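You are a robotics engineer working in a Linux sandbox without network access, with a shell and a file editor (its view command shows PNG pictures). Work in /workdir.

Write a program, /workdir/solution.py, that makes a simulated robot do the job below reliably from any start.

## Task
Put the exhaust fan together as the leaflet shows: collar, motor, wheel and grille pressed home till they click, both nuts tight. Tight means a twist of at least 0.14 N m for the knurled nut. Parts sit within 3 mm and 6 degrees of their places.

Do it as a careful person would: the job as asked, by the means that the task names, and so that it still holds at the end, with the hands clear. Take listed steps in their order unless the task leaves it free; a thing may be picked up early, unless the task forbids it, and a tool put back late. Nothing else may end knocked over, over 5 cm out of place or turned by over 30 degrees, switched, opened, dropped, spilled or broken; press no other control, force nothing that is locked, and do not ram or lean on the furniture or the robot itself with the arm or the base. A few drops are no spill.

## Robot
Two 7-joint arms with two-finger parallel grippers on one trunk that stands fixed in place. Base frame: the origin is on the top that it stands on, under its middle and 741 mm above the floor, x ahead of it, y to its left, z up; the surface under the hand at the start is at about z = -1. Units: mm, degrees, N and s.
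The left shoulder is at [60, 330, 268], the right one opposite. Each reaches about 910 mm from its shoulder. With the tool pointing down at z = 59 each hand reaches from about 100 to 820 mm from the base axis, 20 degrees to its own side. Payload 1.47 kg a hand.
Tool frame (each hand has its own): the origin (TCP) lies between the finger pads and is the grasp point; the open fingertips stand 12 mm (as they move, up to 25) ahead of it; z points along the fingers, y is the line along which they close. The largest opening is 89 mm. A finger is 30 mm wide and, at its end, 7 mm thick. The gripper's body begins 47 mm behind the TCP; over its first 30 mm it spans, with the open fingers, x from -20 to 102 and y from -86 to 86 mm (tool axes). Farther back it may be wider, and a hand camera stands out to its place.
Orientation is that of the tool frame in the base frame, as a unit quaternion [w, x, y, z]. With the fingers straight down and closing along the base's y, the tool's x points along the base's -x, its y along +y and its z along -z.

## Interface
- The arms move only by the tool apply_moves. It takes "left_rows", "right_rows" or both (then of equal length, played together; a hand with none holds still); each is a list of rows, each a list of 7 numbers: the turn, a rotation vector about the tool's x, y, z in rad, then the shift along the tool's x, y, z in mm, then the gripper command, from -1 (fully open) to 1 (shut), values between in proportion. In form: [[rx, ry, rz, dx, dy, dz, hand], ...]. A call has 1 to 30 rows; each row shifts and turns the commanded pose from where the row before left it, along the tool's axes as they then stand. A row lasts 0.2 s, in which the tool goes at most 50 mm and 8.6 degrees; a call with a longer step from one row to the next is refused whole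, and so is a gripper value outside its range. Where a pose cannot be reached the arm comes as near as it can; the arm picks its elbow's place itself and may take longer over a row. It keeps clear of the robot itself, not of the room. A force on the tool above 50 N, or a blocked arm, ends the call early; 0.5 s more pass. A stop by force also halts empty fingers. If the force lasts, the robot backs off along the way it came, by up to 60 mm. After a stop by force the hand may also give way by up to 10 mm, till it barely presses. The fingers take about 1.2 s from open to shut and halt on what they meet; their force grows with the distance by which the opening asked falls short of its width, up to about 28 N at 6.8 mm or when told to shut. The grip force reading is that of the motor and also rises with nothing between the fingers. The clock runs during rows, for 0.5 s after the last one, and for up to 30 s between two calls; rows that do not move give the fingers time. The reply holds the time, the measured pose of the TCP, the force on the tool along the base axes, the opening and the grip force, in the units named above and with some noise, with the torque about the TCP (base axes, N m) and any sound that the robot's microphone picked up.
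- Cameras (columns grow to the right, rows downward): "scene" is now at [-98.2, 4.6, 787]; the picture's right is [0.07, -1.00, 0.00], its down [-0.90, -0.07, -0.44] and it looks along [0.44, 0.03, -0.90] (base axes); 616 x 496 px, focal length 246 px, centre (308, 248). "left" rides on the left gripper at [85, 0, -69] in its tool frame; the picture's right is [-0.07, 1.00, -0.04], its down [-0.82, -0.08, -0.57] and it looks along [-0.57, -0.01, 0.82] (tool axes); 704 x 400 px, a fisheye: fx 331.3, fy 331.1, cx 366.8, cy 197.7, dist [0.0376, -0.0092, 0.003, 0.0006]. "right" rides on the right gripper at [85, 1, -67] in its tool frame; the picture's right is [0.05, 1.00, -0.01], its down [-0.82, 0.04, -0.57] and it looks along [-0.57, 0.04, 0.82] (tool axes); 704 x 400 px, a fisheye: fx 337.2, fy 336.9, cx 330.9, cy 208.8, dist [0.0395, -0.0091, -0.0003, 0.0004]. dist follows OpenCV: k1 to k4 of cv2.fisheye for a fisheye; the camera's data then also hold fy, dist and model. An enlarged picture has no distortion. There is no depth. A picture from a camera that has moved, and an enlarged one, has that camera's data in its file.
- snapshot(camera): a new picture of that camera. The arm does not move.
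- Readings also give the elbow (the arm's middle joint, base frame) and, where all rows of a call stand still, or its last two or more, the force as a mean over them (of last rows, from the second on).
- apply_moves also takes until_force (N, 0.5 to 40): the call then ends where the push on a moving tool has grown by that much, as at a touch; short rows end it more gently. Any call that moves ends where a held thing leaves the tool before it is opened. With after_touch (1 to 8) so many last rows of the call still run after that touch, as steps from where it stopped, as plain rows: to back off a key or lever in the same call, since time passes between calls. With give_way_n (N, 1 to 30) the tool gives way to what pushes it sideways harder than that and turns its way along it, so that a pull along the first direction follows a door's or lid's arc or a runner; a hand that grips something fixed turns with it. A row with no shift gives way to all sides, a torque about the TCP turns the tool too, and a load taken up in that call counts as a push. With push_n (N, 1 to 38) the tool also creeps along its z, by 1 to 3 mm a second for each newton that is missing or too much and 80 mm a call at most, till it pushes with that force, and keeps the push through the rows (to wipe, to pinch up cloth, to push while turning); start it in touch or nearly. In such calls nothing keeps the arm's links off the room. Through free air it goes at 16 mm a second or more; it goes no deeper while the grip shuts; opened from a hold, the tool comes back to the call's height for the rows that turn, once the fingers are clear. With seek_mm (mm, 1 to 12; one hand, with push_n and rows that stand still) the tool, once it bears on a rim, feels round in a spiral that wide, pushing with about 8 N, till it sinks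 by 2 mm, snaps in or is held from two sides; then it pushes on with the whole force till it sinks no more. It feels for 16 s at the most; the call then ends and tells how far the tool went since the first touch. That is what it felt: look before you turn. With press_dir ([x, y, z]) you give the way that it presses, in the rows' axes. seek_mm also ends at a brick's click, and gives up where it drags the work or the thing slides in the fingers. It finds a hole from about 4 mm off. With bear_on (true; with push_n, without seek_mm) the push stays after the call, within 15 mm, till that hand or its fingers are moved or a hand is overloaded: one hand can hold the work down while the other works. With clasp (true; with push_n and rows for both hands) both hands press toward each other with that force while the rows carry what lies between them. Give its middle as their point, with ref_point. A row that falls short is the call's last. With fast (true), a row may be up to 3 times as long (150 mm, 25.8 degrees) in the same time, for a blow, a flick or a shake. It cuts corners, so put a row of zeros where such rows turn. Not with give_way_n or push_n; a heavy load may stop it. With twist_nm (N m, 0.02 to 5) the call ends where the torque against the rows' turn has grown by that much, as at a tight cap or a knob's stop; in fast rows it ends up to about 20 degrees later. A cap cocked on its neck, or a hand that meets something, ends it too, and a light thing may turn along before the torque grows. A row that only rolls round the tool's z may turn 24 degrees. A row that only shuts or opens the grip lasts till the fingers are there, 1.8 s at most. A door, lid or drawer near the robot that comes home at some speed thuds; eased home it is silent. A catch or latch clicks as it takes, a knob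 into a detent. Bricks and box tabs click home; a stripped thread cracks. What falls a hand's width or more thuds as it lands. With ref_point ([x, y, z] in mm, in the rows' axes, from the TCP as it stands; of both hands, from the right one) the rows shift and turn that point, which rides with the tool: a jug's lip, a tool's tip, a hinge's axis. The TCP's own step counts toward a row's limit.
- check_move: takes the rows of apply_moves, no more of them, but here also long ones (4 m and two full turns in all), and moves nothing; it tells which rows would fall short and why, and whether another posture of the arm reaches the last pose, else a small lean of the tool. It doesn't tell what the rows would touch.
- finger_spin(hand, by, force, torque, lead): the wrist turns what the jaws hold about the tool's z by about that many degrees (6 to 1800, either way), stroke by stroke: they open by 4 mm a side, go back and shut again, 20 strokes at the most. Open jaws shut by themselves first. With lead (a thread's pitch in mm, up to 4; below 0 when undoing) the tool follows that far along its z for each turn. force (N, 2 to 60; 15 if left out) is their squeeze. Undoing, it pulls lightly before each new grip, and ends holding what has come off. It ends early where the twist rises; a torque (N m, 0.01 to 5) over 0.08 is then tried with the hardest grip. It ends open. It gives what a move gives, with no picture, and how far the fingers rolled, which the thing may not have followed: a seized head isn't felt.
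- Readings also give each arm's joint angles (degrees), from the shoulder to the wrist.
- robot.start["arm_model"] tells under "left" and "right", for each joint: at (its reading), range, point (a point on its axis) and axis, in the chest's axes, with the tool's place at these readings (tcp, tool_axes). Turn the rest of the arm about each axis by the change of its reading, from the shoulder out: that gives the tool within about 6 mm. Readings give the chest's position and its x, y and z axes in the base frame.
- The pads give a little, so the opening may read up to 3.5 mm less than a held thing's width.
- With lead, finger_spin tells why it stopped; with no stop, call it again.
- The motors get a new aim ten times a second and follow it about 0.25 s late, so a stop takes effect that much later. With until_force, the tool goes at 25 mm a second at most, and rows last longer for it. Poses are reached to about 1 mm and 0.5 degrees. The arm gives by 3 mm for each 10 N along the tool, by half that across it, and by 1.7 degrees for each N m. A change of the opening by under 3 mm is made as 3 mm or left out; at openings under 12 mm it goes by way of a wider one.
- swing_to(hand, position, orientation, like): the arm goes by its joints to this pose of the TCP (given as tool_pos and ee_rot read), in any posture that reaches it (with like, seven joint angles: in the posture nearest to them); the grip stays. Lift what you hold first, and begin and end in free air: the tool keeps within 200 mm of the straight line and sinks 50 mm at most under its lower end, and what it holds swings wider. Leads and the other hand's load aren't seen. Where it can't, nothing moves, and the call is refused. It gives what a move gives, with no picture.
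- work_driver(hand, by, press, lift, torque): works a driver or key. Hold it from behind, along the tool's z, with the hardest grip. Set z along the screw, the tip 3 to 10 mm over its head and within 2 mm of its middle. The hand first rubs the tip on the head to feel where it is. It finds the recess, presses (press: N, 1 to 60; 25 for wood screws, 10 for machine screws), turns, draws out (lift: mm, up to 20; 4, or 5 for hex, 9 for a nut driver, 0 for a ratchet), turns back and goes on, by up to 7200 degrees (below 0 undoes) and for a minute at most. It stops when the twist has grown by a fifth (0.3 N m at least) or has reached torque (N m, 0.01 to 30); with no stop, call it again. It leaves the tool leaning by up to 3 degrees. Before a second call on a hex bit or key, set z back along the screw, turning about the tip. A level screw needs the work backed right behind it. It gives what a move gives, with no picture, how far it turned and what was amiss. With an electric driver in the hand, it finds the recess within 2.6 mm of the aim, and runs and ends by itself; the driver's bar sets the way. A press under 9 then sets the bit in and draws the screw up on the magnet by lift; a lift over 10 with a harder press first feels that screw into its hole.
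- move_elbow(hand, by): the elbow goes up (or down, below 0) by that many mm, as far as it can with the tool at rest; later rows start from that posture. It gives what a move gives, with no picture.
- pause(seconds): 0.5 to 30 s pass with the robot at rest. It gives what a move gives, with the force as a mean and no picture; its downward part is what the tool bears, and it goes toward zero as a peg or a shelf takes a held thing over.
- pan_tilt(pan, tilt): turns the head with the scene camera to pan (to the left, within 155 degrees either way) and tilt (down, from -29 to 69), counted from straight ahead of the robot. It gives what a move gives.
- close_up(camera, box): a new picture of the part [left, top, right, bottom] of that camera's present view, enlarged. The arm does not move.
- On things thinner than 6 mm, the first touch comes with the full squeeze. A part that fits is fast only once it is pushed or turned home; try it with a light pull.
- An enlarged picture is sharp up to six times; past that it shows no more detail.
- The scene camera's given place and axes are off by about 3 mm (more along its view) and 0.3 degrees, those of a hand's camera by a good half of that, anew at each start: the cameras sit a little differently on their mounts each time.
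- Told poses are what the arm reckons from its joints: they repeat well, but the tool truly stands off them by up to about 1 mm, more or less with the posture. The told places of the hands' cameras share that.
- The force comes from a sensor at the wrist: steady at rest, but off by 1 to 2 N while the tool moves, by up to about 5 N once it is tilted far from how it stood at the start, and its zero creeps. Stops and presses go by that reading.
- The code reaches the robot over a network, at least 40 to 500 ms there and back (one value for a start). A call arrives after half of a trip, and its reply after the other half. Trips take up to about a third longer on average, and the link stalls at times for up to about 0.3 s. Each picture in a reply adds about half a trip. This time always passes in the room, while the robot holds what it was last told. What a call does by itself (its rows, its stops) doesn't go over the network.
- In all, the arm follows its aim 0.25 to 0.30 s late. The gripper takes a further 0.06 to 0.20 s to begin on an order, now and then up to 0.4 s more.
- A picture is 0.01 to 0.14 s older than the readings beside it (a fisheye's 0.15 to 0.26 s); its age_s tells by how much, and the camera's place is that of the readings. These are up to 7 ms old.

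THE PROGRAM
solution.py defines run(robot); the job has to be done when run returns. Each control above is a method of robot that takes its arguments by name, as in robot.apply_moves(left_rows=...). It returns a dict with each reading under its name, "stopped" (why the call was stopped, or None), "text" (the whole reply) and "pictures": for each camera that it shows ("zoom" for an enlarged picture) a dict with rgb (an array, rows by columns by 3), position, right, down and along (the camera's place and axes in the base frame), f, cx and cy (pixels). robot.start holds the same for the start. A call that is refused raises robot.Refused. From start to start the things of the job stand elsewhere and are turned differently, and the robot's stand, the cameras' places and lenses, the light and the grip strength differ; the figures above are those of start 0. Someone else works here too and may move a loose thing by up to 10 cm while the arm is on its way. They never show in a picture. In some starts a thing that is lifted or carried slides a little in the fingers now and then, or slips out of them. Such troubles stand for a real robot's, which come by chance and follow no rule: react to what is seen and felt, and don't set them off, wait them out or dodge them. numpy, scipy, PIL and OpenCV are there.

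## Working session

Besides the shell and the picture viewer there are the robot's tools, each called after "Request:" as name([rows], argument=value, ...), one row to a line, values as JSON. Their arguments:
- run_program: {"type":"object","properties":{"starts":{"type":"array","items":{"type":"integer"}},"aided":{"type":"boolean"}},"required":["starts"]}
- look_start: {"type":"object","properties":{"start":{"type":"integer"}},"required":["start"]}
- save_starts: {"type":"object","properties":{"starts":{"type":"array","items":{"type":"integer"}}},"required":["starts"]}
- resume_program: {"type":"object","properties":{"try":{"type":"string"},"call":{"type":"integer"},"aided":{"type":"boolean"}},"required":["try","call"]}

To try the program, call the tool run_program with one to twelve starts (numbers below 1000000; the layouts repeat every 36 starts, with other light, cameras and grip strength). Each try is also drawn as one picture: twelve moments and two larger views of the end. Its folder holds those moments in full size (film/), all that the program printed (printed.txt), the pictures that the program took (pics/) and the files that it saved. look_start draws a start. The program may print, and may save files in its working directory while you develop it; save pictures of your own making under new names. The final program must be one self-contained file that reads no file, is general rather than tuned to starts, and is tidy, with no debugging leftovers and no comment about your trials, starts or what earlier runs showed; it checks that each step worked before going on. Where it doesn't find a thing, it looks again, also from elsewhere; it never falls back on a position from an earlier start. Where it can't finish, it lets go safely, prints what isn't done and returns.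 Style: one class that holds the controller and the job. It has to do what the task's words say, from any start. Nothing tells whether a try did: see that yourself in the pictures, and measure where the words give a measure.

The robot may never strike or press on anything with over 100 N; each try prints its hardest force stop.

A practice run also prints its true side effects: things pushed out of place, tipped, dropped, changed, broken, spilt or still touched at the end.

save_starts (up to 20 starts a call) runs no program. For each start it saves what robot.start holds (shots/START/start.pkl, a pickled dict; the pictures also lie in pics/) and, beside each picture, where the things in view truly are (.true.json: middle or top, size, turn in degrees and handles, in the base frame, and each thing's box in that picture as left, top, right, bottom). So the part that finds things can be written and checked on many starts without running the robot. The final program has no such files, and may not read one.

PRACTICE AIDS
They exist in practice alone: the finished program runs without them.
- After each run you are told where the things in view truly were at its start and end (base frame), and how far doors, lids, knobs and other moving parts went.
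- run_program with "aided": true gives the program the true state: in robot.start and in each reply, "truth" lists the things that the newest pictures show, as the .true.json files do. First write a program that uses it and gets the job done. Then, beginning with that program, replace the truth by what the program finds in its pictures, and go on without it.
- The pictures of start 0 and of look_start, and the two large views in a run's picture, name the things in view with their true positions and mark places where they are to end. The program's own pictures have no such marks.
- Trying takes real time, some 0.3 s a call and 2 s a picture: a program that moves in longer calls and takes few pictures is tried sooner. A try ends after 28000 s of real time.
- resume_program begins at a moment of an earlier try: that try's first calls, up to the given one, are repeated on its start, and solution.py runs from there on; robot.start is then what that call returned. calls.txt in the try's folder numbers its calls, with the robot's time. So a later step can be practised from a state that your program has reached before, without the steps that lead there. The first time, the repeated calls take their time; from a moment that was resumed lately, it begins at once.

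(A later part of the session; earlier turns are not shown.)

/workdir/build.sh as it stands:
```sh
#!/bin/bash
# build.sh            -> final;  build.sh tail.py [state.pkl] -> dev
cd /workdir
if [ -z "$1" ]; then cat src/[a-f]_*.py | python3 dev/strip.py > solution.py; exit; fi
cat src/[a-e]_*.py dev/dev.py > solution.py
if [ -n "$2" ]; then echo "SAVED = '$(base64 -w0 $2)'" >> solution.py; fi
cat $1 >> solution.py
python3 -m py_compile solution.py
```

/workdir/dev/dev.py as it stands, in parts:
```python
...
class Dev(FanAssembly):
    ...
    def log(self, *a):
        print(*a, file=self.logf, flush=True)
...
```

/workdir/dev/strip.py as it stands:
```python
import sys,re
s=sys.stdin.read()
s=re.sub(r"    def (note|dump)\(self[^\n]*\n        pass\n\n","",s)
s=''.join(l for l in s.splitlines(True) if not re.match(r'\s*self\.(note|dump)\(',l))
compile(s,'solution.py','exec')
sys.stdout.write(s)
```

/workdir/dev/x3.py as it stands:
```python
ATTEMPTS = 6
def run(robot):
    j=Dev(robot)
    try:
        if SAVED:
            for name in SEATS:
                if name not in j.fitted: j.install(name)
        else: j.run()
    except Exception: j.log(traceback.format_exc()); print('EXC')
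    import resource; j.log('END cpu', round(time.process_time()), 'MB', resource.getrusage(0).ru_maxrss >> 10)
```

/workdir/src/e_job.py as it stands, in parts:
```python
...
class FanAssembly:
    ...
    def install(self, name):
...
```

Request:
run_program(starts=[194,201,204,205,206,207,208,209,210,211,212,213])

```text
start 194: the program ran to its end; ended at 1645 s after 682 calls; force stops 0; side effects: none; picture: runs/063_start194/film.png
truly, at the start (base frame, mm): fan housing middle [-306.0, 85.0, 51.0], turned -14.0 degrees; damper flap middle [-116.0, 548.0, 50.0], turned 104.0 degrees; inlet plate middle [-360.0, 549.0, 9.0], turned 18.0 degrees; duct collar middle [-8.0, 458.0, 32.0], turned 164.0 degrees; fan motor middle [17.0, 228.0, 26.0], turned 56.0 degrees; blower wheel middle [-114.0, -154.0, 21.0], turned 169.0 degrees; knurled nut middle [-158.0, 184.0, 6.0], turned 125.0 degrees; knurled nut middle [-108.0, 297.0, 6.0], turned -117.0 degrees; fan grille middle [-427.0, -161.0, 26.0], turned 12.0 degrees
truly, at the end (base frame, mm): fan housing middle [-306.0, 85.0, 51.0], turned -14.0 degrees; damper flap middle [-197.0, 58.0, 57.0], turned 166.0 degrees; duct collar middle [-184.0, 55.0, 51.0], turned -14.0 degrees; fan grille middle [-310.0, 86.0, 115.0], turned -104.0 degrees
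Trying again, as the fingers did not get to the collar.
Trying again, as the flap cannot be fitted as it is held.
Trying again, as the flap cannot be fitted as it is held.
Trying again, as the fingers did not get to the nut 1.
Trying again, as the nut 1 slipped out of the fingers.
Trying again, as the right arm was stopped on its way.
The fan is assembled.

start 201: the program ran to its end; ended at 1484 s after 515 calls; force stops 0; side effects: none; picture: runs/063_start201/film.png
truly, at the start (base frame, mm): fan housing middle [239.0, -138.0, 51.0], turned -166.0 degrees; damper flap middle [199.0, -523.0, 50.0], turned -105.0 degrees; inlet plate middle [442.0, -395.0, 9.0], turned -83.0 degrees; duct collar middle [413.0, -103.0, 32.0], turned -147.0 degrees; fan motor middle [118.0, -25.0, 26.0], turned 25.0 degrees; blower wheel middle [114.0, 153.0, 21.0], turned 147.0 degrees; knurled nut middle [92.0, -173.0, 6.0], turned 23.0 degrees; knurled nut middle [208.0, -405.0, 6.0], turned 151.0 degrees; fan grille middle [355.0, 139.0, 26.0], turned -81.0 degrees; leaflet middle [624.0, -94.0, 130.0], turned -83.0 degrees; slotted block middle [199.0, -524.0, 16.0], turned -105.0 degrees
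truly, at the end (base frame, mm): fan housing middle [275.0, -127.0, 51.0], turned -166.0 degrees; damper flap middle [166.0, -153.0, 57.0], turned 13.0 degrees; inlet plate middle [280.0, -125.0, 104.0], turned 14.0 degrees; duct collar middle [153.0, -156.0, 51.0], turned -166.0 degrees; fan motor middle [279.0, -126.0, 30.0], turned 53.0 degrees; blower wheel middle [279.0, -126.0, 59.0], turned -47.0 degrees; knurled nut middle [356.0, -107.0, 103.0], turned -139.0 degrees; fan grille middle [279.0, -126.0, 115.0], turned -166.0 degrees
Trying again, as the collar lay where no hand could get at it.
Trying again, as the collar lay where no hand could get at it.
Trying again, as there is no free way for the left arm.
Trying again, as the nut 1 was not between the fingers.
Trying again, as the collar lies another way round.
The fan is assembled.

start 204: the program ran to its end; ended at 1017 s after 387 calls; force stops 0; side effects: none; picture: runs/063_start204/film.png
truly, at the start (base frame, mm): fan housing middle [211.0, -56.0, 52.0], turned -78.0 degrees; damper flap middle [369.0, -441.0, 51.0], turned -111.0 degrees; inlet plate middle [538.0, -408.0, 10.0], turned 9.0 degrees; duct collar middle [69.0, 150.0, 33.0], turned -55.0 degrees; fan motor middle [390.0, -70.0, 27.0], turned -58.0 degrees; blower wheel middle [435.0, -198.0, 22.0], turned 93.0 degrees; knurled nut middle [225.0, -288.0, 7.0], turned 25.0 degrees; knurled nut middle [467.0, -104.0, 7.0], turned -122.0 degrees; fan grille middle [356.0, 289.0, 27.0], turned 81.0 degrees; slotted block middle [369.0, -443.0, 17.0], turned -111.0 degrees; leaflet middle [688.0, -17.0, 131.0], turned -84.0 degrees
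truly, at the end (base frame, mm): fan housing middle [210.0, -52.0, 52.0], turned -78.0 degrees; damper flap middle [234.0, -162.0, 58.0], turned -77.0 degrees; inlet plate middle [209.0, -47.0, 105.0], turned 103.0 degrees; duct collar middle [237.0, -175.0, 52.0], turned -78.0 degrees; fan motor middle [209.0, -48.0, 31.0], turned -150.0 degrees; blower wheel middle [209.0, -48.0, 60.0], turned 150.0 degrees; knurled nut middle [192.0, 29.0, 104.0], turned -49.0 degrees; knurled nut middle [226.0, -125.0, 104.0], turned -168.0 degrees; fan grille middle [209.0, -48.0, 116.0], turned 13.0 degrees
Trying again, as the collar is no longer where it was.
The fan is assembled.

start 205: the program ran to its end; ended at 1757 s after 655 calls; force stops 0; side effects: none; picture: runs/063_start205/film.png
truly, at the start (base frame, mm): fan housing middle [281.0, -48.0, 51.0], turned -87.0 degrees; damper flap middle [271.0, -465.0, 50.0], turned -96.0 degrees; inlet plate middle [479.0, -426.0, 9.0], turned -18.0 degrees; duct collar middle [393.0, -235.0, 32.0], turned 51.0 degrees; fan motor middle [94.0, -148.0, 26.0], turned 147.0 degrees; blower wheel middle [197.0, 214.0, 21.0], turned 2.0 degrees; knurled nut middle [477.0, -127.0, 6.0], turned 73.0 degrees; knurled nut middle [147.0, -279.0, 6.0], turned 58.0 degrees; fan grille middle [378.0, 254.0, 26.0], turned -98.0 degrees; slotted block middle [271.0, -466.0, 16.0], turned -96.0 degrees; leaflet middle [659.0, -53.0, 130.0], turned -87.0 degrees
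truly, at the end (base frame, mm): fan housing middle [278.0, -8.0, 51.0], turned -88.0 degrees; damper flap middle [282.0, -120.0, 57.0], turned -88.0 degrees; inlet plate middle [278.0, -3.0, 104.0], turned -89.0 degrees; duct collar middle [282.0, -134.0, 51.0], turned -88.0 degrees; fan motor middle [278.0, -4.0, 30.0], turned -137.0 degrees; blower wheel middle [278.0, -4.0, 59.0], turned 50.0 degrees; knurled nut middle [281.0, -83.0, 103.0], turned 66.0 degrees; knurled nut middle [276.0, 75.0, 103.0], turned -133.0 degrees; fan grille middle [278.0, -4.0, 115.0], turned -89.0 degrees
Trying again, as the collar is no longer where it was.
Trying again, as the collar slipped out of the fingers.
Trying again, as the collar slipped out of the fingers.
Trying again, as the collar slipped out of the fingers.
Trying again, as the flap slipped out of the fingers.
Trying again, as the nut 1 lies another way round.
Trying again, as the left arm was stopped on its way.
Trying again, as the fingers did not get to the nut 2.
Trying again, as the grille slipped out of the fingers.
The fan is assembled.

start 206: the program ran to its end; ended at 1058 s after 383 calls; force stops 0; side effects: none; picture: runs/063_start206/film.png
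truly, at the start (base frame, mm): fan housing middle [412.0, -60.0, 50.0], turned -79.0 degrees; damper flap middle [185.0, -433.0, 48.0], turned -102.0 degrees; inlet plate middle [460.0, -367.0, 8.0], turned 80.0 degrees; duct collar middle [175.0, 189.0, 30.0], turned 25.0 degrees; fan motor middle [236.0, 64.0, 24.0], turned 98.0 degrees; blower wheel middle [274.0, -305.0, 19.0], turned 87.0 degrees; knurled nut middle [-4.0, -176.0, 5.0], turned 173.0 degrees; knurled nut middle [246.0, -119.0, 5.0], turned 120.0 degrees; fan grille middle [399.0, 203.0, 24.0], turned -80.0 degrees; leaflet middle [670.0, -32.0, 129.0], turned -86.0 degrees; slotted block middle [185.0, -434.0, 14.0], turned -102.0 degrees
truly, at the end (base frame, mm): fan housing middle [412.0, -60.0, 50.0], turned -79.0 degrees; damper flap middle [433.0, -171.0, 55.0], turned -79.0 degrees; inlet plate middle [411.0, -56.0, 103.0], turned 101.0 degrees; duct collar middle [436.0, -183.0, 49.0], turned -79.0 degrees; fan motor middle [411.0, -56.0, 28.0], turned 36.0 degrees; blower wheel middle [411.0, -56.0, 57.0], turned 98.0 degrees; knurled nut middle [397.0, 21.0, 102.0], turned -139.0 degrees; fan grille middle [411.0, -56.0, 113.0], turned -169.0 degrees
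The fan is assembled.

start 207: the program ran to its end; ended at 1070 s after 414 calls; force stops 0; side effects: none; picture: runs/063_start207/film.png
truly, at the start (base frame, mm): fan housing middle [401.0, 145.0, 44.0], turned 14.0 degrees; damper flap middle [207.0, -312.0, 42.0], turned -86.0 degrees; inlet plate middle [466.0, -293.0, 2.0], turned 107.0 degrees; duct collar middle [118.0, -192.0, 24.0], turned 163.0 degrees; fan motor middle [106.0, 175.0, 18.0], turned -129.0 degrees; blower wheel middle [249.0, 482.0, 13.0], turned -135.0 degrees; knurled nut middle [264.0, -164.0, -1.0], turned -129.0 degrees; knurled nut middle [206.0, 71.0, -1.0], turned -33.0 degrees; fan grille middle [510.0, 458.0, 18.0], turned -4.0 degrees; leaflet middle [693.0, 70.0, 123.0], turned -90.0 degrees
truly, at the end (base frame, mm): fan housing middle [400.0, 145.0, 44.0], turned 13.0 degrees; damper flap middle [511.0, 169.0, 49.0], turned -167.0 degrees; inlet plate middle [397.0, 143.0, 97.0], turned -167.0 degrees; duct collar middle [523.0, 172.0, 43.0], turned 13.0 degrees; fan motor middle [396.0, 144.0, 22.0], turned 105.0 degrees; blower wheel middle [396.0, 144.0, 51.0], turned 102.0 degrees; knurled nut middle [319.0, 126.0, 96.0], turned -78.0 degrees; knurled nut middle [473.0, 161.0, 96.0], turned -2.0 degrees; fan grille middle [396.0, 144.0, 107.0], turned -77.0 degrees
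Trying again, as the grille slipped out of the fingers.
The fan is assembled.

start 208: the program ran to its end; ended at 987 s after 414 calls; force stops 0; side effects: none; picture: runs/063_start208/film.png
truly, at the start (base frame, mm): fan housing middle [308.0, 39.0, 46.0], turned -101.0 degrees; damper flap middle [179.0, -393.0, 45.0], turned -103.0 degrees; inlet plate middle [456.0, -398.0, 4.0], turned 13.0 degrees; duct collar middle [304.0, 404.0, 27.0], turned -48.0 degrees; fan motor middle [115.0, 114.0, 21.0], turned -60.0 degrees; blower wheel middle [493.0, -62.0, 16.0], turned 74.0 degrees; knurled nut middle [18.0, -100.0, 1.0], turned -148.0 degrees; knurled nut middle [236.0, -104.0, 1.0], turned 117.0 degrees; fan grille middle [550.0, 335.0, 21.0], turned -98.0 degrees; leaflet middle [672.0, -38.0, 125.0], turned -93.0 degrees; slotted block middle [179.0, -394.0, 11.0], turned -103.0 degrees
truly, at the end (base frame, mm): fan housing middle [315.0, 78.0, 46.0], turned -100.0 degrees; damper flap middle [296.0, -32.0, 52.0], turned -99.0 degrees; inlet plate middle [316.0, 84.0, 99.0], turned 80.0 degrees; duct collar middle [293.0, -45.0, 46.0], turned -100.0 degrees; blower wheel middle [316.0, 83.0, 54.0], turned 79.0 degrees; knurled nut middle [302.0, 5.0, 98.0], turned 163.0 degrees; fan grille middle [316.0, 83.0, 110.0], turned -100.0 degrees
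The fan is assembled.

start 209: the program ran to its end; ended at 909 s after 392 calls; force stops 0; side effects: none; picture: runs/063_start209/film.png
truly, at the start (base frame, mm): fan housing middle [540.0, 9.0, 47.0], turned -85.0 degrees; damper flap middle [128.0, 112.0, 45.0], turned -155.0 degrees; inlet plate middle [287.0, -119.0, 5.0], turned 178.0 degrees; duct collar middle [447.0, 294.0, 27.0], turned -76.0 degrees; fan motor middle [581.0, 250.0, 21.0], turned 76.0 degrees; blower wheel middle [813.0, 274.0, 16.0], turned 124.0 degrees; knurled nut middle [258.0, 84.0, 2.0], turned 27.0 degrees; knurled nut middle [372.0, 235.0, 2.0], turned -122.0 degrees; fan grille middle [811.0, -23.0, 21.0], turned 93.0 degrees; leaflet middle [574.0, -325.0, 126.0], turned -177.0 degrees; slotted block middle [127.0, 112.0, 11.0], turned -155.0 degrees
truly, at the end (base frame, mm): fan housing middle [541.0, 9.0, 47.0], turned -85.0 degrees; damper flap middle [550.0, -104.0, 52.0], turned -85.0 degrees; inlet plate middle [541.0, 13.0, 100.0], turned -85.0 degrees; duct collar middle [551.0, -116.0, 46.0], turned -85.0 degrees; fan motor middle [541.0, 13.0, 25.0], turned 6.0 degrees; blower wheel middle [541.0, 13.0, 54.0], turned 68.0 degrees; knurled nut middle [534.0, 92.0, 99.0], turned 25.0 degrees; knurled nut middle [547.0, -66.0, 99.0], turned -180.0 degrees; fan grille middle [541.0, 13.0, 111.0], turned 95.0 degrees
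The fan is assembled.

start 210: the program ran to its end; ended at 1113 s after 475 calls; force stops 0; side effects: none; picture: runs/063_start210/film.png
truly, at the start (base frame, mm): fan housing middle [389.0, 53.0, 50.0], turned -118.0 degrees; damper flap middle [229.0, -201.0, 49.0], turned -51.0 degrees; inlet plate middle [477.0, -253.0, 8.0], turned 152.0 degrees; duct collar middle [323.0, 512.0, 31.0], turned -146.0 degrees; fan motor middle [283.0, 316.0, 25.0], turned -87.0 degrees; blower wheel middle [47.0, -161.0, 20.0], turned 14.0 degrees; knurled nut middle [123.0, -63.0, 5.0], turned -26.0 degrees; knurled nut middle [200.0, 87.0, 5.0], turned 131.0 degrees; fan grille middle [463.0, 330.0, 25.0], turned 174.0 degrees; slotted block middle [230.0, -202.0, 15.0], turned -51.0 degrees; leaflet middle [695.0, 79.0, 129.0], turned -93.0 degrees
truly, at the end (base frame, mm): fan housing middle [389.0, 53.0, 50.0], turned -118.0 degrees; damper flap middle [337.0, -48.0, 56.0], turned -118.0 degrees; inlet plate middle [392.0, 57.0, 103.0], turned 62.0 degrees; duct collar middle [331.0, -58.0, 50.0], turned -118.0 degrees; fan motor middle [391.0, 57.0, 29.0], turned -147.0 degrees; knurled nut middle [428.0, 126.0, 102.0], turned 49.0 degrees; fan grille middle [391.0, 57.0, 114.0], turned 152.0 degrees
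Trying again, as the collar lies another way round.
Trying again, as the collar slipped out of the fingers.
Trying again, as the motor slipped out of the fingers.
The fan is assembled.

start 211: the program ran to its end; ended at 924 s after 402 calls; force stops 0; side effects: none; picture: runs/063_start211/film.png
truly, at the start (base frame, mm): fan housing middle [540.0, -25.0, 44.0], turned -164.0 degrees; damper flap middle [183.0, 185.0, 43.0], turned -178.0 degrees; inlet plate middle [182.0, -97.0, 2.0], turned -110.0 degrees; duct collar middle [288.0, 88.0, 25.0], turned 102.0 degrees; fan motor middle [686.0, 201.0, 19.0], turned 131.0 degrees; blower wheel middle [819.0, 166.0, 14.0], turned -166.0 degrees; knurled nut middle [606.0, 228.0, -1.0], turned -136.0 degrees; knurled nut middle [262.0, 253.0, -1.0], turned 133.0 degrees; fan grille middle [911.0, -163.0, 19.0], turned -91.0 degrees; leaflet middle [533.0, -346.0, 123.0], turned 177.0 degrees; slotted block middle [181.0, 185.0, 9.0], turned -178.0 degrees
truly, at the end (base frame, mm): fan housing middle [540.0, -25.0, 44.0], turned -164.0 degrees; damper flap middle [431.0, -56.0, 50.0], turned -164.0 degrees; inlet plate middle [544.0, -24.0, 97.0], turned -164.0 degrees; duct collar middle [419.0, -60.0, 44.0], turned -164.0 degrees; fan motor middle [544.0, -24.0, 23.0], turned 164.0 degrees; blower wheel middle [544.0, -24.0, 52.0], turned -164.0 degrees; knurled nut middle [468.0, -46.0, 96.0], turned -145.0 degrees; knurled nut middle [620.0, -2.0, 96.0], turned 73.0 degrees; fan grille middle [544.0, -24.0, 108.0], turned -164.0 degrees
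Trying again, as the wheel slipped out of the fingers.
The fan is assembled.

start 212: the program ran to its end; ended at 970 s after 394 calls; force stops 0; side effects: none; picture: runs/063_start212/film.png
truly, at the start (base frame, mm): fan housing middle [369.0, 127.0, 52.0], turned -93.0 degrees; damper flap middle [190.0, -275.0, 51.0], turned -122.0 degrees; inlet plate middle [412.0, -167.0, 10.0], turned -94.0 degrees; duct collar middle [149.0, 500.0, 33.0], turned 147.0 degrees; fan motor middle [104.0, 202.0, 27.0], turned -132.0 degrees; blower wheel middle [187.0, -73.0, 22.0], turned 1.0 degrees; knurled nut middle [226.0, 374.0, 7.0], turned -30.0 degrees; knurled nut middle [207.0, 193.0, 7.0], turned -102.0 degrees; fan grille middle [453.0, 490.0, 27.0], turned -159.0 degrees; leaflet middle [649.0, 79.0, 131.0], turned -97.0 degrees
truly, at the end (base frame, mm): fan housing middle [368.0, 127.0, 52.0], turned -93.0 degrees; damper flap middle [361.0, 15.0, 58.0], turned -94.0 degrees; inlet plate middle [369.0, 130.0, 105.0], turned -93.0 degrees; duct collar middle [361.0, 2.0, 52.0], turned -93.0 degrees; fan motor middle [369.0, 131.0, 31.0], turned 134.0 degrees; blower wheel middle [369.0, 131.0, 60.0], turned 43.0 degrees; knurled nut middle [364.0, 52.0, 104.0], turned -135.0 degrees; knurled nut middle [373.0, 210.0, 104.0], turned -108.0 degrees; fan grille middle [368.0, 131.0, 116.0], turned 176.0 degrees
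The fan is assembled.

start 213: the program ran to its end; ended at 1018 s after 435 calls; force stops 0; side effects: none; picture: runs/063_start213/film.png
truly, at the start (base frame, mm): fan housing middle [278.0, 209.0, 51.0], turned -4.0 degrees; damper flap middle [281.0, -247.0, 50.0], turned -104.0 degrees; inlet plate middle [477.0, -228.0, 9.0], turned 118.0 degrees; duct collar middle [127.0, -39.0, 32.0], turned -85.0 degrees; fan motor middle [474.0, 172.0, 26.0], turned -55.0 degrees; blower wheel middle [100.0, 522.0, 21.0], turned 143.0 degrees; knurled nut middle [499.0, 102.0, 6.0], turned 137.0 degrees; knurled nut middle [26.0, 239.0, 6.0], turned 168.0 degrees; fan grille middle [405.0, 496.0, 26.0], turned -83.0 degrees; leaflet middle [657.0, 173.0, 131.0], turned -89.0 degrees
truly, at the end (base frame, mm): fan housing middle [276.0, 164.0, 51.0], turned -2.0 degrees; damper flap middle [388.0, 160.0, 57.0], turned -2.0 degrees; inlet plate middle [271.0, 163.0, 104.0], turned 177.0 degrees; duct collar middle [401.0, 158.0, 51.0], turned -2.0 degrees; fan motor middle [271.0, 164.0, 30.0], turned -42.0 degrees; blower wheel middle [271.0, 164.0, 59.0], turned -25.0 degrees; knurled nut middle [350.0, 161.0, 103.0], turned 39.0 degrees; fan grille middle [271.0, 164.0, 115.0], turned 177.0 degrees
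The fan is assembled.
```

```bash
cd /workdir && for r in 063_start194 063_start205; do echo "#### $r"; ./lg $r 3000 | grep -v "cpu\|search" | grep -B5 "TROUBLE.*\(stopped on\|did not get\|another way\)" | cut -c1-210; done; sed -n 111,159p src/e_job.py
```

```text
#### 063_start194
== state 8 collar_0
 measure housing 0.77/1.00 [-309.59 86.59 -2.35] d [ 0.79 0.08 2.65 -0.08 -0.02 -0.15] o001_housing.jpg
 PLAN collar left 77.8 (33, np.int64(0)) 9.9 True
 measure collar 0.79/1.00 [ 40.07 443.95 -2.38] d [-0.03 0.24 -1.39 0.18 -0.01 -0.01] o002_collar.jpg
37 76.8 apply l [-15.1,459.3,38.4] F[0.4,-1.1,0.4] w88.8/0.0 uf6 left hand out of reach, approached as far as the arm can: row 4 (row 4: the arm would meet the robot's body; short by 8.0 mm and 0.0 degrees)
 TROUBLE the fingers did not get to the collar
--
 REL plate 0.5 [ 0.29 -0.53 0.49 0.03 -0.07 -0.14]
== state 358 nut 1_0
 PLAN nut 1 left 23 (12, np.int64(4)) 5.7 False
 measure nut 1 0.86/1.00 [-158.87 183.71 -2.17] d [ 1.58 0. -0. -0. -0. 0.01] o050_nut1.jpg
375 677.3 apply l [-159.4,184.4,48.2] F[0.5,-0.6,0.4] w36.4/0.1 uf6 TOUCH
 TROUBLE the fingers did not get to the nut 1
--
 RAISED in swing_to swing_to was refused: it found no way there; nothing moved 1264.5 [-91.8 237.5 297.3] None
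 RAISED in swing_to swing_to was refused: it found no way there; nothing moved 1266.3 [-109.3 265.1 247.3] None
 RAISED in swing_to swing_to was refused: it found no way there; nothing moved 1268.1 [-129. 288.5 195.1] None
 RAISED in swing_to swing_to was refused: it found no way there; nothing moved 1269.1 [-124.6 291.5 170.7] None
531 1270.2 apply r [-121.4,293.3,154.3] F[-0.3,0.1,-0.2] w37.6/0.0 right hand out of reach, approached as far as the arm can: row 2 (row 2: the arm would meet the other arm; short by 11.0 mm and 2.0 degrees)
 TROUBLE the right arm was stopped on its way
#### 063_start205
 measure nut 1 0.70/1.00 [ 390.87 -113.76 15.47] d [ 3.78 -7.3 -0. 0. 0. -0.03] o053_nut1.jpg
 load nut 1 0.81/0.98 [ 408.04 -209.23 57.76] d [ 2. 0.2 0.58 0. -0.24 -0. ] o054_nut1.jpg
430 1031.2 apply r [401.6,-219.2,27.0] F[-0.1,-0.5,1.3] w22.8/27.9 uf3 TOUCH
 PLAN nut 1 left 23 (10, np.int64(7)) 7.9 False
 measure nut 1 0.97/1.00 [ 406.33 -210.02 9.75] d [-0. 0.56 -1.2 0.3 0. 0. ] o055_nut1.jpg
 TROUBLE the nut 1 lies another way round
--
 PLAN nut 2 left 23 (10, np.int64(8)) 5.2 False
 RAISED in swing_to swing_to was refused: it found no way there; nothing moved 1394.0 [515.2 51.1 368. ] None
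 RAISED in swing_to swing_to was refused: it found no way there; nothing moved 1395.5 [ 389.7 -161.4 240.5] None
 RAISED in swing_to swing_to was refused: it found no way there; nothing moved 1397.5 [ 285.1 -237.1 171.9] None
515 1400.0 apply l [166.0,-281.3,104.5] F[0.2,0.2,0.3] w37.5/0.1 left hand out of reach, approached as far as the arm can: row 8 (row 8: the arm would meet the robot's body; short by 7.0 mm and 0.0 degrees)
 TROUBLE the left arm was stopped on its way
== state 516 nut 2_1
 PLAN nut 2 right 23 (10, np.int64(8)) 6.9 False
 measure nut 2 0.87/1.00 [ 148.21 -279.11 -1.71] d [ 6.92 -4.69 0. 0. 0. -0.01] o067_nut2.jpg
528 1416.8 apply r [160.1,-281.2,100.1] F[0.8,-0.7,0.9] w36.8/0.0 uf6 right hand out of reach, approached as far as the arm can: row 1 (row 1: the arm would meet the robot's body; short by 17.0 mm and 0.0 degre
 TROUBLE the fingers did not get to the nut 2
    def play(self, hand, steps, **options):
        """Sends steps of the tool as rows; tells why they were stopped, if they were."""
        jaws = 1 - 2 * float(np.clip(self.openings[hand], 0, FULL_OPENING)) / FULL_OPENING
        rows = [[*np.radians(step[3:]).tolist(), *step[:3].tolist(), jaws] for step in steps]
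        for first in range(0, len(rows), 30):
            stopped = self.call('apply_moves', **{hand + '_rows': rows[first:first + 30]}, **options)['stopped']
            if stopped:
                return stopped
        return None

    def move(self, hand, *poses, stride=20.0, **options):
        """Takes the tool along straight lines through the poses; tells how far short of the last it ended."""
        track = [self.tool(hand)]
        for pose in poses:
            start = track[-1]
            far, turned = apart(start, pose)
            count = int(max(far / stride, turned / 6)) + 1
            track += [between(start, pose, (i + 1) / count) for i in range(count)]
        self.play(hand, [to_step(inverse(a) @ b) for a, b in zip(track, track[1:] + track[-1:])], **options)
        return apart(self.tool(hand), poses[-1])[0]

    def push_down(self, hand, force):
        """Pushes straight down, giving way sideways."""
        self.play(hand, np.zeros((6, 6)), push_n=force, press_dir=(-self.tool(hand)[2, :3]).tolist(), give_way_n=2)

    def grip(self, hand, opening):
        self.openings[hand] = opening
        self.play(hand, np.zeros((1, 6)))
        return self.width(hand)

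    def swing(self, hand, angles, pose=None, splits=2):
        """Takes the arm to a posture; where that is refused, in shorter legs and at last by rows."""
        pose = forward(self.arms[hand], angles[None])[0][0] if pose is None else pose
        try:
            stopped = self.call('swing_to', hand=hand, position=pose[:3, 3].tolist(), like=angles.tolist(),
                                orientation=Rotation.from_matrix(pose[:3, :3]).as_quat(scalar_first=True).tolist())['stopped']
        except RuntimeError as trouble:
            if not trouble.__cause__:
                raise
            stopped = not splits and self.move(hand, pose) > 5
            for stop, end in (((self.angles(hand) + angles) / 2, None), (angles, pose)) if splits else ():
                self.swing(hand, stop, end, splits - 1)
        if stopped:
            raise RuntimeError(f'the {hand} arm was stopped on its way')
        self.trails[hand].append(angles)
        self.arms[hand].turned = angles[0] + angles[2]

    # ------------------------------------------------------------ room to move
```

```bash
cd /workdir && cat > dev/x10.py <<'E'
ATTEMPTS = 3
def run(robot):
    j=Dev(robot)
    try: j.install('plate'); print('fitted', list(j.fitted))
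    except Exception: j.log(traceback.format_exc()); print('EXC')
E
./build.sh dev/x10.py runs/062_start194/state_413_plate_1.pkl && echo ok
```

```text
ok
```

Request:
resume_program(try="062_start194", call=413)

```text
start 194: the program ran to its end; ended at 749 s after 37 calls; force stops 0; side effects: none; picture: runs/064_start194/film.png
truly, at the start (base frame, mm): fan housing middle [-306.0, 85.0, 51.0], turned -14.0 degrees; damper flap middle [-116.0, 548.0, 50.0], turned 104.0 degrees; inlet plate middle [-360.0, 549.0, 9.0], turned 18.0 degrees; duct collar middle [-8.0, 458.0, 32.0], turned 164.0 degrees; fan motor middle [17.0, 228.0, 26.0], turned 56.0 degrees; blower wheel middle [-114.0, -154.0, 21.0], turned 169.0 degrees; knurled nut middle [-158.0, 184.0, 6.0], turned 125.0 degrees; knurled nut middle [-108.0, 297.0, 6.0], turned -117.0 degrees; fan grille middle [-427.0, -161.0, 26.0], turned 12.0 degrees
truly, at the end (base frame, mm): fan housing middle [-302.0, 87.0, 51.0], turned -15.0 degrees; damper flap middle [-193.0, 58.0, 57.0], turned -14.0 degrees; inlet plate middle [-307.0, 88.0, 104.0], turned 166.0 degrees; duct collar middle [-181.0, 54.0, 51.0], turned -15.0 degrees; blower wheel middle [-306.0, 88.0, 59.0], turned -70.0 degrees; knurled nut middle [-158.0, 184.0, 6.0], turned 125.0 degrees; knurled nut middle [-108.0, 297.0, 6.0], turned -117.0 degrees; fan grille middle [-427.0, -161.0, 26.0], turned 12.0 degrees; leaflet middle [-566.0, 182.0, 131.0], turned 94.0 degrees
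fitted ['collar', 'flap', 'motor', 'wheel', 'plate']
```

```bash
cd /workdir
rm -rf v/src_ctx11b; cp -r src v/src_ctx11b; ./build.sh dev/x3.py && sed -i 's/^ATTEMPTS = 6/ATTEMPTS = 10/' solution.py && echo built
```

```text
built
```

Request:
run_program(starts=[214,215,216,217,218,219,220,221,222,223,224,225])

```text
start 214: the program ran to its end; ended at 1024 s after 390 calls; force stops 0; side effects: none; picture: runs/065_start214/film.png
truly, at the start (base frame, mm): fan housing middle [579.0, 165.0, 51.0], turned -126.0 degrees; damper flap middle [157.0, 191.0, 50.0], turned -175.0 degrees; inlet plate middle [311.0, 32.0, 9.0], turned -11.0 degrees; duct collar middle [907.0, 95.0, 32.0], turned 77.0 degrees; fan motor middle [652.0, -94.0, 26.0], turned -17.0 degrees; blower wheel middle [524.0, -74.0, 21.0], turned -34.0 degrees; knurled nut middle [364.0, 185.0, 6.0], turned -137.0 degrees; knurled nut middle [165.0, -60.0, 6.0], turned 38.0 degrees; fan grille middle [876.0, -125.0, 26.0], turned -119.0 degrees; leaflet middle [491.0, -325.0, 130.0], turned 175.0 degrees; slotted block middle [156.0, 191.0, 16.0], turned -175.0 degrees
truly, at the end (base frame, mm): fan housing middle [578.0, 165.0, 51.0], turned -126.0 degrees; damper flap middle [513.0, 74.0, 57.0], turned -125.0 degrees; inlet plate middle [581.0, 168.0, 104.0], turned 54.0 degrees; duct collar middle [505.0, 63.0, 51.0], turned -125.0 degrees; fan motor middle [581.0, 168.0, 30.0], turned 22.0 degrees; blower wheel middle [581.0, 168.0, 59.0], turned 4.0 degrees; knurled nut middle [627.0, 232.0, 103.0], turned -121.0 degrees; knurled nut middle [534.0, 104.0, 103.0], turned 68.0 degrees; fan grille middle [581.0, 168.0, 115.0], turned -126.0 degrees
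The fan is assembled.

start 215: the program ran to its end; ended at 1148 s after 514 calls; force stops 0; side effects: none; picture: runs/065_start215/film.png
truly, at the start (base frame, mm): fan housing middle [522.0, -102.0, 47.0], turned -103.0 degrees; damper flap middle [233.0, 100.0, 46.0], turned -172.0 degrees; inlet plate middle [190.0, -175.0, 5.0], turned -1.0 degrees; duct collar middle [460.0, 200.0, 28.0], turned -35.0 degrees; fan motor middle [691.0, 1.0, 22.0], turned -52.0 degrees; blower wheel middle [813.0, 166.0, 17.0], turned -109.0 degrees; knurled nut middle [370.0, 100.0, 2.0], turned 29.0 degrees; knurled nut middle [247.0, 223.0, 2.0], turned -149.0 degrees; fan grille middle [876.0, -103.0, 22.0], turned -166.0 degrees; leaflet middle [538.0, -362.0, 126.0], turned 180.0 degrees; slotted block middle [232.0, 100.0, 12.0], turned -172.0 degrees
truly, at the end (base frame, mm): fan housing middle [531.0, -57.0, 47.0], turned -103.0 degrees; damper flap middle [505.0, -168.0, 53.0], turned 77.0 degrees; inlet plate middle [532.0, -53.0, 100.0], turned -103.0 degrees; duct collar middle [503.0, -179.0, 47.0], turned -103.0 degrees; fan motor middle [531.0, -53.0, 26.0], turned 41.0 degrees; blower wheel middle [531.0, -53.0, 55.0], turned -106.0 degrees; knurled nut middle [549.0, 24.0, 99.0], turned 5.0 degrees; knurled nut middle [514.0, -130.0, 99.0], turned -180.0 degrees; fan grille middle [531.0, -53.0, 111.0], turned 167.0 degrees
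Trying again, as the wheel was not between the fingers.
Trying again, as the nut 1 did not go into its guide.
The fan is assembled.

start 216: the program ran to its end; ended at 1055 s after 446 calls; force stops 0; side effects: none; picture: runs/065_start216/film.png
truly, at the start (base frame, mm): fan housing middle [374.0, 87.0, 51.0], turned -124.0 degrees; damper flap middle [246.0, -347.0, 49.0], turned -80.0 degrees; inlet plate middle [421.0, -155.0, 9.0], turned -79.0 degrees; duct collar middle [82.0, 196.0, 31.0], turned -52.0 degrees; fan motor middle [159.0, -36.0, 25.0], turned 144.0 degrees; blower wheel middle [249.0, -250.0, 20.0], turned -179.0 degrees; knurled nut middle [177.0, -92.0, 6.0], turned -119.0 degrees; knurled nut middle [398.0, -411.0, 6.0], turned 68.0 degrees; fan grille middle [454.0, 447.0, 25.0], turned -93.0 degrees; leaflet middle [673.0, 35.0, 130.0], turned -86.0 degrees
truly, at the end (base frame, mm): fan housing middle [374.0, 85.0, 51.0], turned -124.0 degrees; damper flap middle [310.0, -8.0, 57.0], turned -124.0 degrees; inlet plate middle [376.0, 88.0, 104.0], turned -124.0 degrees; duct collar middle [303.0, -19.0, 51.0], turned -124.0 degrees; fan motor middle [376.0, 89.0, 30.0], turned -6.0 degrees; blower wheel middle [376.0, 89.0, 59.0], turned 135.0 degrees; knurled nut middle [420.0, 154.0, 103.0], turned -91.0 degrees; knurled nut middle [332.0, 23.0, 103.0], turned 135.0 degrees; fan grille middle [376.0, 89.0, 115.0], turned -124.0 degrees
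Trying again, as the right arm was stopped on its way.
Trying again, as the motor slipped out of the fingers.
Trying again, as the wheel slipped out of the fingers.
The fan is assembled.

start 217: the program ran to its end; ended at 1062 s after 421 calls; force stops 0; side effects: none; picture: runs/065_start217/film.png
truly, at the start (base frame, mm): fan housing middle [244.0, -39.0, 49.0], turned -122.0 degrees; damper flap middle [330.0, -383.0, 47.0], turned -68.0 degrees; inlet plate middle [484.0, -287.0, 7.0], turned -159.0 degrees; duct collar middle [289.0, -268.0, 29.0], turned 89.0 degrees; fan motor middle [478.0, 202.0, 23.0], turned 138.0 degrees; blower wheel middle [198.0, 283.0, 18.0], turned -95.0 degrees; knurled nut middle [79.0, -77.0, 4.0], turned -87.0 degrees; knurled nut middle [107.0, -228.0, 4.0], turned -110.0 degrees; fan grille middle [481.0, 425.0, 23.0], turned 81.0 degrees; leaflet middle [667.0, 47.0, 128.0], turned -81.0 degrees; slotted block middle [330.0, -384.0, 13.0], turned -68.0 degrees
truly, at the end (base frame, mm): fan housing middle [270.0, 5.0, 49.0], turned -122.0 degrees; damper flap middle [210.0, -90.0, 55.0], turned 58.0 degrees; inlet plate middle [272.0, 8.0, 102.0], turned 58.0 degrees; duct collar middle [203.0, -101.0, 48.0], turned -122.0 degrees; fan motor middle [272.0, 9.0, 27.0], turned 150.0 degrees; blower wheel middle [272.0, 9.0, 57.0], turned 157.0 degrees; knurled nut middle [314.0, 75.0, 101.0], turned -58.0 degrees; knurled nut middle [230.0, -58.0, 101.0], turned 58.0 degrees; fan grille middle [272.0, 9.0, 113.0], turned 58.0 degrees
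The fan is assembled.

start 218: the program ran to its end; ended at 979 s after 440 calls; force stops 0; side effects: none; picture: runs/065_start218/film.png
truly, at the start (base frame, mm): fan housing middle [237.0, 80.0, 46.0], turned -93.0 degrees; damper flap middle [252.0, -325.0, 44.0], turned -115.0 degrees; inlet plate middle [397.0, -397.0, 4.0], turned 167.0 degrees; duct collar middle [366.0, -149.0, 26.0], turned -97.0 degrees; fan motor middle [118.0, 237.0, 20.0], turned -177.0 degrees; blower wheel middle [208.0, 370.0, 15.0], turned 9.0 degrees; knurled nut middle [173.0, -140.0, 1.0], turned 47.0 degrees; knurled nut middle [34.0, 105.0, 1.0], turned -13.0 degrees; fan grille middle [405.0, 329.0, 20.0], turned -81.0 degrees; leaflet middle [606.0, -18.0, 125.0], turned -89.0 degrees; slotted block middle [252.0, -326.0, 10.0], turned -115.0 degrees
truly, at the end (base frame, mm): fan housing middle [237.0, 34.0, 46.0], turned -94.0 degrees; damper flap middle [229.0, -78.0, 51.0], turned -94.0 degrees; inlet plate middle [237.0, 39.0, 99.0], turned 86.0 degrees; duct collar middle [228.0, -91.0, 45.0], turned -94.0 degrees; fan motor middle [237.0, 38.0, 24.0], turned -45.0 degrees; blower wheel middle [237.0, 38.0, 53.0], turned -56.0 degrees; knurled nut middle [232.0, -40.0, 98.0], turned 132.0 degrees; fan grille middle [237.0, 38.0, 109.0], turned -94.0 degrees
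The fan is assembled.

start 219: the program ran to its end; ended at 1069 s after 418 calls; force stops 0; side effects: none; picture: runs/065_start219/film.png
truly, at the start (base frame, mm): fan housing middle [174.0, 97.0, 46.0], turned 80.0 degrees; damper flap middle [255.0, -284.0, 45.0], turned -72.0 degrees; inlet plate middle [527.0, -207.0, 4.0], turned 128.0 degrees; duct collar middle [55.0, 473.0, 27.0], turned 68.0 degrees; fan motor middle [311.0, 338.0, 21.0], turned -50.0 degrees; blower wheel middle [171.0, -142.0, 16.0], turned 170.0 degrees; knurled nut middle [348.0, 57.0, 1.0], turned 5.0 degrees; knurled nut middle [399.0, 190.0, 1.0], turned 48.0 degrees; fan grille middle [288.0, 566.0, 21.0], turned 75.0 degrees; leaflet middle [609.0, 242.0, 125.0], turned -87.0 degrees
truly, at the end (base frame, mm): fan housing middle [206.0, 88.0, 46.0], turned 81.0 degrees; damper flap middle [222.0, 199.0, 52.0], turned -98.0 degrees; inlet plate middle [206.0, 85.0, 99.0], turned 82.0 degrees; duct collar middle [225.0, 212.0, 46.0], turned 82.0 degrees; fan motor middle [205.0, 84.0, 25.0], turned -59.0 degrees; knurled nut middle [194.0, 6.0, 98.0], turned -57.0 degrees; knurled nut middle [217.0, 162.0, 98.0], turned 73.0 degrees; fan grille middle [205.0, 84.0, 110.0], turned -8.0 degrees
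The fan is assembled.

start 220: the program ran to its end; ended at 1053 s after 437 calls; force stops 0; side effects: none; picture: runs/065_start220/film.png
truly, at the start (base frame, mm): fan housing middle [271.0, 55.0, 45.0], turned 6.0 degrees; damper flap middle [221.0, -374.0, 43.0], turned -84.0 degrees; inlet plate middle [466.0, -188.0, 3.0], turned 10.0 degrees; duct collar middle [66.0, 201.0, 25.0], turned 119.0 degrees; fan motor middle [494.0, 152.0, 19.0], turned 75.0 degrees; blower wheel middle [512.0, 15.0, 14.0], turned -109.0 degrees; knurled nut middle [255.0, -258.0, 0.0], turned 152.0 degrees; knurled nut middle [277.0, -97.0, 0.0], turned -126.0 degrees; fan grille middle [336.0, 322.0, 19.0], turned -91.0 degrees; leaflet middle [686.0, 57.0, 124.0], turned -85.0 degrees; slotted block middle [221.0, -376.0, 9.0], turned -84.0 degrees
truly, at the end (base frame, mm): fan housing middle [272.0, 57.0, 45.0], turned 7.0 degrees; damper flap middle [385.0, 70.0, 51.0], turned 6.0 degrees; inlet plate middle [269.0, 56.0, 98.0], turned 6.0 degrees; duct collar middle [397.0, 71.0, 45.0], turned 7.0 degrees; fan motor middle [268.0, 56.0, 24.0], turned 97.0 degrees; blower wheel middle [268.0, 56.0, 53.0], turned -133.0 degrees; knurled nut middle [190.0, 47.0, 97.0], turned -144.0 degrees; knurled nut middle [347.0, 65.0, 97.0], turned -120.0 degrees; fan grille middle [268.0, 56.0, 109.0], turned -84.0 degrees
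Trying again, as the motor was not between the fingers.
Trying again, as the grille slipped out of the fingers.
The fan is assembled.

start 221: the program ran to its end; ended at 972 s after 433 calls; force stops 0; side effects: none; picture: runs/065_start221/film.png
truly, at the start (base frame, mm): fan housing middle [364.0, 34.0, 46.0], turned 178.0 degrees; damper flap middle [235.0, -311.0, 44.0], turned -88.0 degrees; inlet plate middle [427.0, -252.0, 4.0], turned -90.0 degrees; duct collar middle [320.0, 482.0, 26.0], turned 72.0 degrees; fan motor middle [241.0, 225.0, 20.0], turned -109.0 degrees; blower wheel middle [205.0, -105.0, 15.0], turned 126.0 degrees; knurled nut middle [145.0, -246.0, 1.0], turned 14.0 degrees; knurled nut middle [159.0, 17.0, 1.0], turned 24.0 degrees; fan grille middle [458.0, 253.0, 20.0], turned -108.0 degrees; leaflet middle [652.0, -14.0, 125.0], turned -93.0 degrees; slotted block middle [235.0, -313.0, 10.0], turned -88.0 degrees
truly, at the end (base frame, mm): fan housing middle [365.0, 35.0, 46.0], turned 178.0 degrees; damper flap middle [252.0, 40.0, 51.0], turned 178.0 degrees; inlet plate middle [370.0, 36.0, 99.0], turned -3.0 degrees; duct collar middle [240.0, 41.0, 45.0], turned 178.0 degrees; fan motor middle [369.0, 35.0, 24.0], turned 130.0 degrees; blower wheel middle [369.0, 35.0, 53.0], turned -161.0 degrees; knurled nut middle [290.0, 38.0, 98.0], turned -99.0 degrees; knurled nut middle [448.0, 32.0, 98.0], turned 112.0 degrees; fan grille middle [369.0, 35.0, 110.0], turned 178.0 degrees
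Trying again, as the motor was not between the fingers.
Trying again, as the plate slipped out of the fingers.
The fan is assembled.

start 222: the program ran to its end; ended at 941 s after 384 calls; force stops 0; side effects: none; picture: runs/065_start222/film.png
truly, at the start (base frame, mm): fan housing middle [275.0, -98.0, 51.0], turned -89.0 degrees; damper flap middle [213.0, -586.0, 49.0], turned -110.0 degrees; inlet plate middle [486.0, -493.0, 9.0], turned -109.0 degrees; duct collar middle [447.0, -190.0, 31.0], turned -11.0 degrees; fan motor middle [67.0, -117.0, 25.0], turned -40.0 degrees; blower wheel middle [-43.0, 170.0, 20.0], turned 11.0 degrees; knurled nut middle [44.0, -189.0, 6.0], turned 22.0 degrees; knurled nut middle [372.0, -333.0, 6.0], turned -177.0 degrees; fan grille middle [295.0, 183.0, 25.0], turned 92.0 degrees; leaflet middle [614.0, -133.0, 130.0], turned -81.0 degrees; slotted block middle [213.0, -587.0, 15.0], turned -110.0 degrees
truly, at the end (base frame, mm): fan housing middle [276.0, -99.0, 51.0], turned -89.0 degrees; damper flap middle [278.0, -212.0, 56.0], turned -89.0 degrees; inlet plate middle [277.0, -95.0, 104.0], turned -89.0 degrees; duct collar middle [278.0, -224.0, 50.0], turned -89.0 degrees; fan motor middle [276.0, -95.0, 29.0], turned 36.0 degrees; blower wheel middle [276.0, -95.0, 58.0], turned 151.0 degrees; knurled nut middle [278.0, -174.0, 103.0], turned -29.0 degrees; knurled nut middle [275.0, -16.0, 103.0], turned -124.0 degrees; fan grille middle [276.0, -95.0, 114.0], turned 1.0 degrees
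The fan is assembled.

start 223: the program ran to its end; ended at 1134 s after 480 calls; force stops 0; side effects: none; picture: runs/065_start223/film.png
truly, at the start (base frame, mm): fan housing middle [553.0, 114.0, 49.0], turned 0.0 degrees; damper flap middle [136.0, 215.0, 47.0], turned -152.0 degrees; inlet plate middle [234.0, -91.0, 7.0], turned 174.0 degrees; duct collar middle [289.0, 242.0, 29.0], turned 117.0 degrees; fan motor middle [656.0, -57.0, 23.0], turned 11.0 degrees; blower wheel middle [801.0, 205.0, 18.0], turned 117.0 degrees; knurled nut middle [399.0, 276.0, 4.0], turned 110.0 degrees; knurled nut middle [510.0, 246.0, 4.0], turned 52.0 degrees; fan grille middle [874.0, -10.0, 23.0], turned 84.0 degrees; leaflet middle [569.0, -272.0, 128.0], turned -174.0 degrees; slotted block middle [135.0, 215.0, 13.0], turned -152.0 degrees
truly, at the end (base frame, mm): fan housing middle [553.0, 115.0, 49.0], turned -1.0 degrees; damper flap middle [666.0, 114.0, 55.0], turned -1.0 degrees; inlet plate middle [549.0, 116.0, 102.0], turned 179.0 degrees; duct collar middle [678.0, 113.0, 49.0], turned -1.0 degrees; fan motor middle [549.0, 115.0, 28.0], turned 71.0 degrees; blower wheel middle [549.0, 115.0, 57.0], turned 101.0 degrees; knurled nut middle [470.0, 116.0, 101.0], turned 20.0 degrees; knurled nut middle [628.0, 114.0, 101.0], turned -72.0 degrees; fan grille middle [549.0, 115.0, 113.0], turned 179.0 degrees
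The fan is assembled.

start 224: the program ran to its end; ended at 946 s after 435 calls; force stops 0; side effects: none; picture: runs/065_start224/film.png
truly, at the start (base frame, mm): fan housing middle [346.0, 180.0, 52.0], turned -98.0 degrees; damper flap middle [163.0, -163.0, 51.0], turned -88.0 degrees; inlet plate middle [454.0, -140.0, 10.0], turned 64.0 degrees; duct collar middle [158.0, -25.0, 33.0], turned -147.0 degrees; fan motor middle [246.0, 341.0, 27.0], turned -76.0 degrees; blower wheel middle [164.0, 616.0, 22.0], turned -139.0 degrees; knurled nut middle [205.0, 127.0, 7.0], turned 95.0 degrees; knurled nut middle [157.0, 193.0, 7.0], turned -119.0 degrees; fan grille middle [430.0, 452.0, 27.0], turned 178.0 degrees; leaflet middle [668.0, 183.0, 131.0], turned -94.0 degrees
truly, at the end (base frame, mm): fan housing middle [353.0, 216.0, 52.0], turned -98.0 degrees; damper flap middle [337.0, 105.0, 58.0], turned -97.0 degrees; inlet plate middle [355.0, 221.0, 105.0], turned 82.0 degrees; duct collar middle [336.0, 92.0, 52.0], turned -98.0 degrees; fan motor middle [354.0, 221.0, 31.0], turned -129.0 degrees; blower wheel middle [354.0, 221.0, 60.0], turned 108.0 degrees; knurled nut middle [365.0, 299.0, 104.0], turned -129.0 degrees; knurled nut middle [343.0, 142.0, 104.0], turned -80.0 degrees; fan grille middle [354.0, 221.0, 116.0], turned 173.0 degrees
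Trying again, as the nut 2 slipped out of the fingers.
The fan is assembled.

start 225: the program ran to its end; ended at 1032 s after 396 calls; force stops 0; side effects: none; picture: runs/065_start225/film.png
truly, at the start (base frame, mm): fan housing middle [373.0, -155.0, 53.0], turned 97.0 degrees; damper flap middle [193.0, -461.0, 51.0], turned -100.0 degrees; inlet plate middle [445.0, -374.0, 11.0], turned -76.0 degrees; duct collar middle [256.0, 228.0, 33.0], turned 21.0 degrees; fan motor middle [178.0, 86.0, 27.0], turned -125.0 degrees; blower wheel middle [170.0, -191.0, 22.0], turned 58.0 degrees; knurled nut middle [257.0, -372.0, 8.0], turned -161.0 degrees; knurled nut middle [111.0, 43.0, 8.0], turned -85.0 degrees; fan grille middle [534.0, 211.0, 27.0], turned 80.0 degrees; leaflet middle [643.0, -141.0, 132.0], turned -87.0 degrees; slotted block middle [192.0, -462.0, 17.0], turned -100.0 degrees
truly, at the end (base frame, mm): fan housing middle [372.0, -155.0, 53.0], turned 96.0 degrees; damper flap middle [360.0, -43.0, 59.0], turned -84.0 degrees; inlet plate middle [374.0, -160.0, 106.0], turned -84.0 degrees; duct collar middle [359.0, -31.0, 52.0], turned 96.0 degrees; fan motor middle [373.0, -160.0, 31.0], turned -105.0 degrees; blower wheel middle [373.0, -160.0, 61.0], turned -11.0 degrees; knurled nut middle [381.0, -238.0, 105.0], turned -145.0 degrees; fan grille middle [373.0, -160.0, 117.0], turned 96.0 degrees
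The fan is assembled.
```

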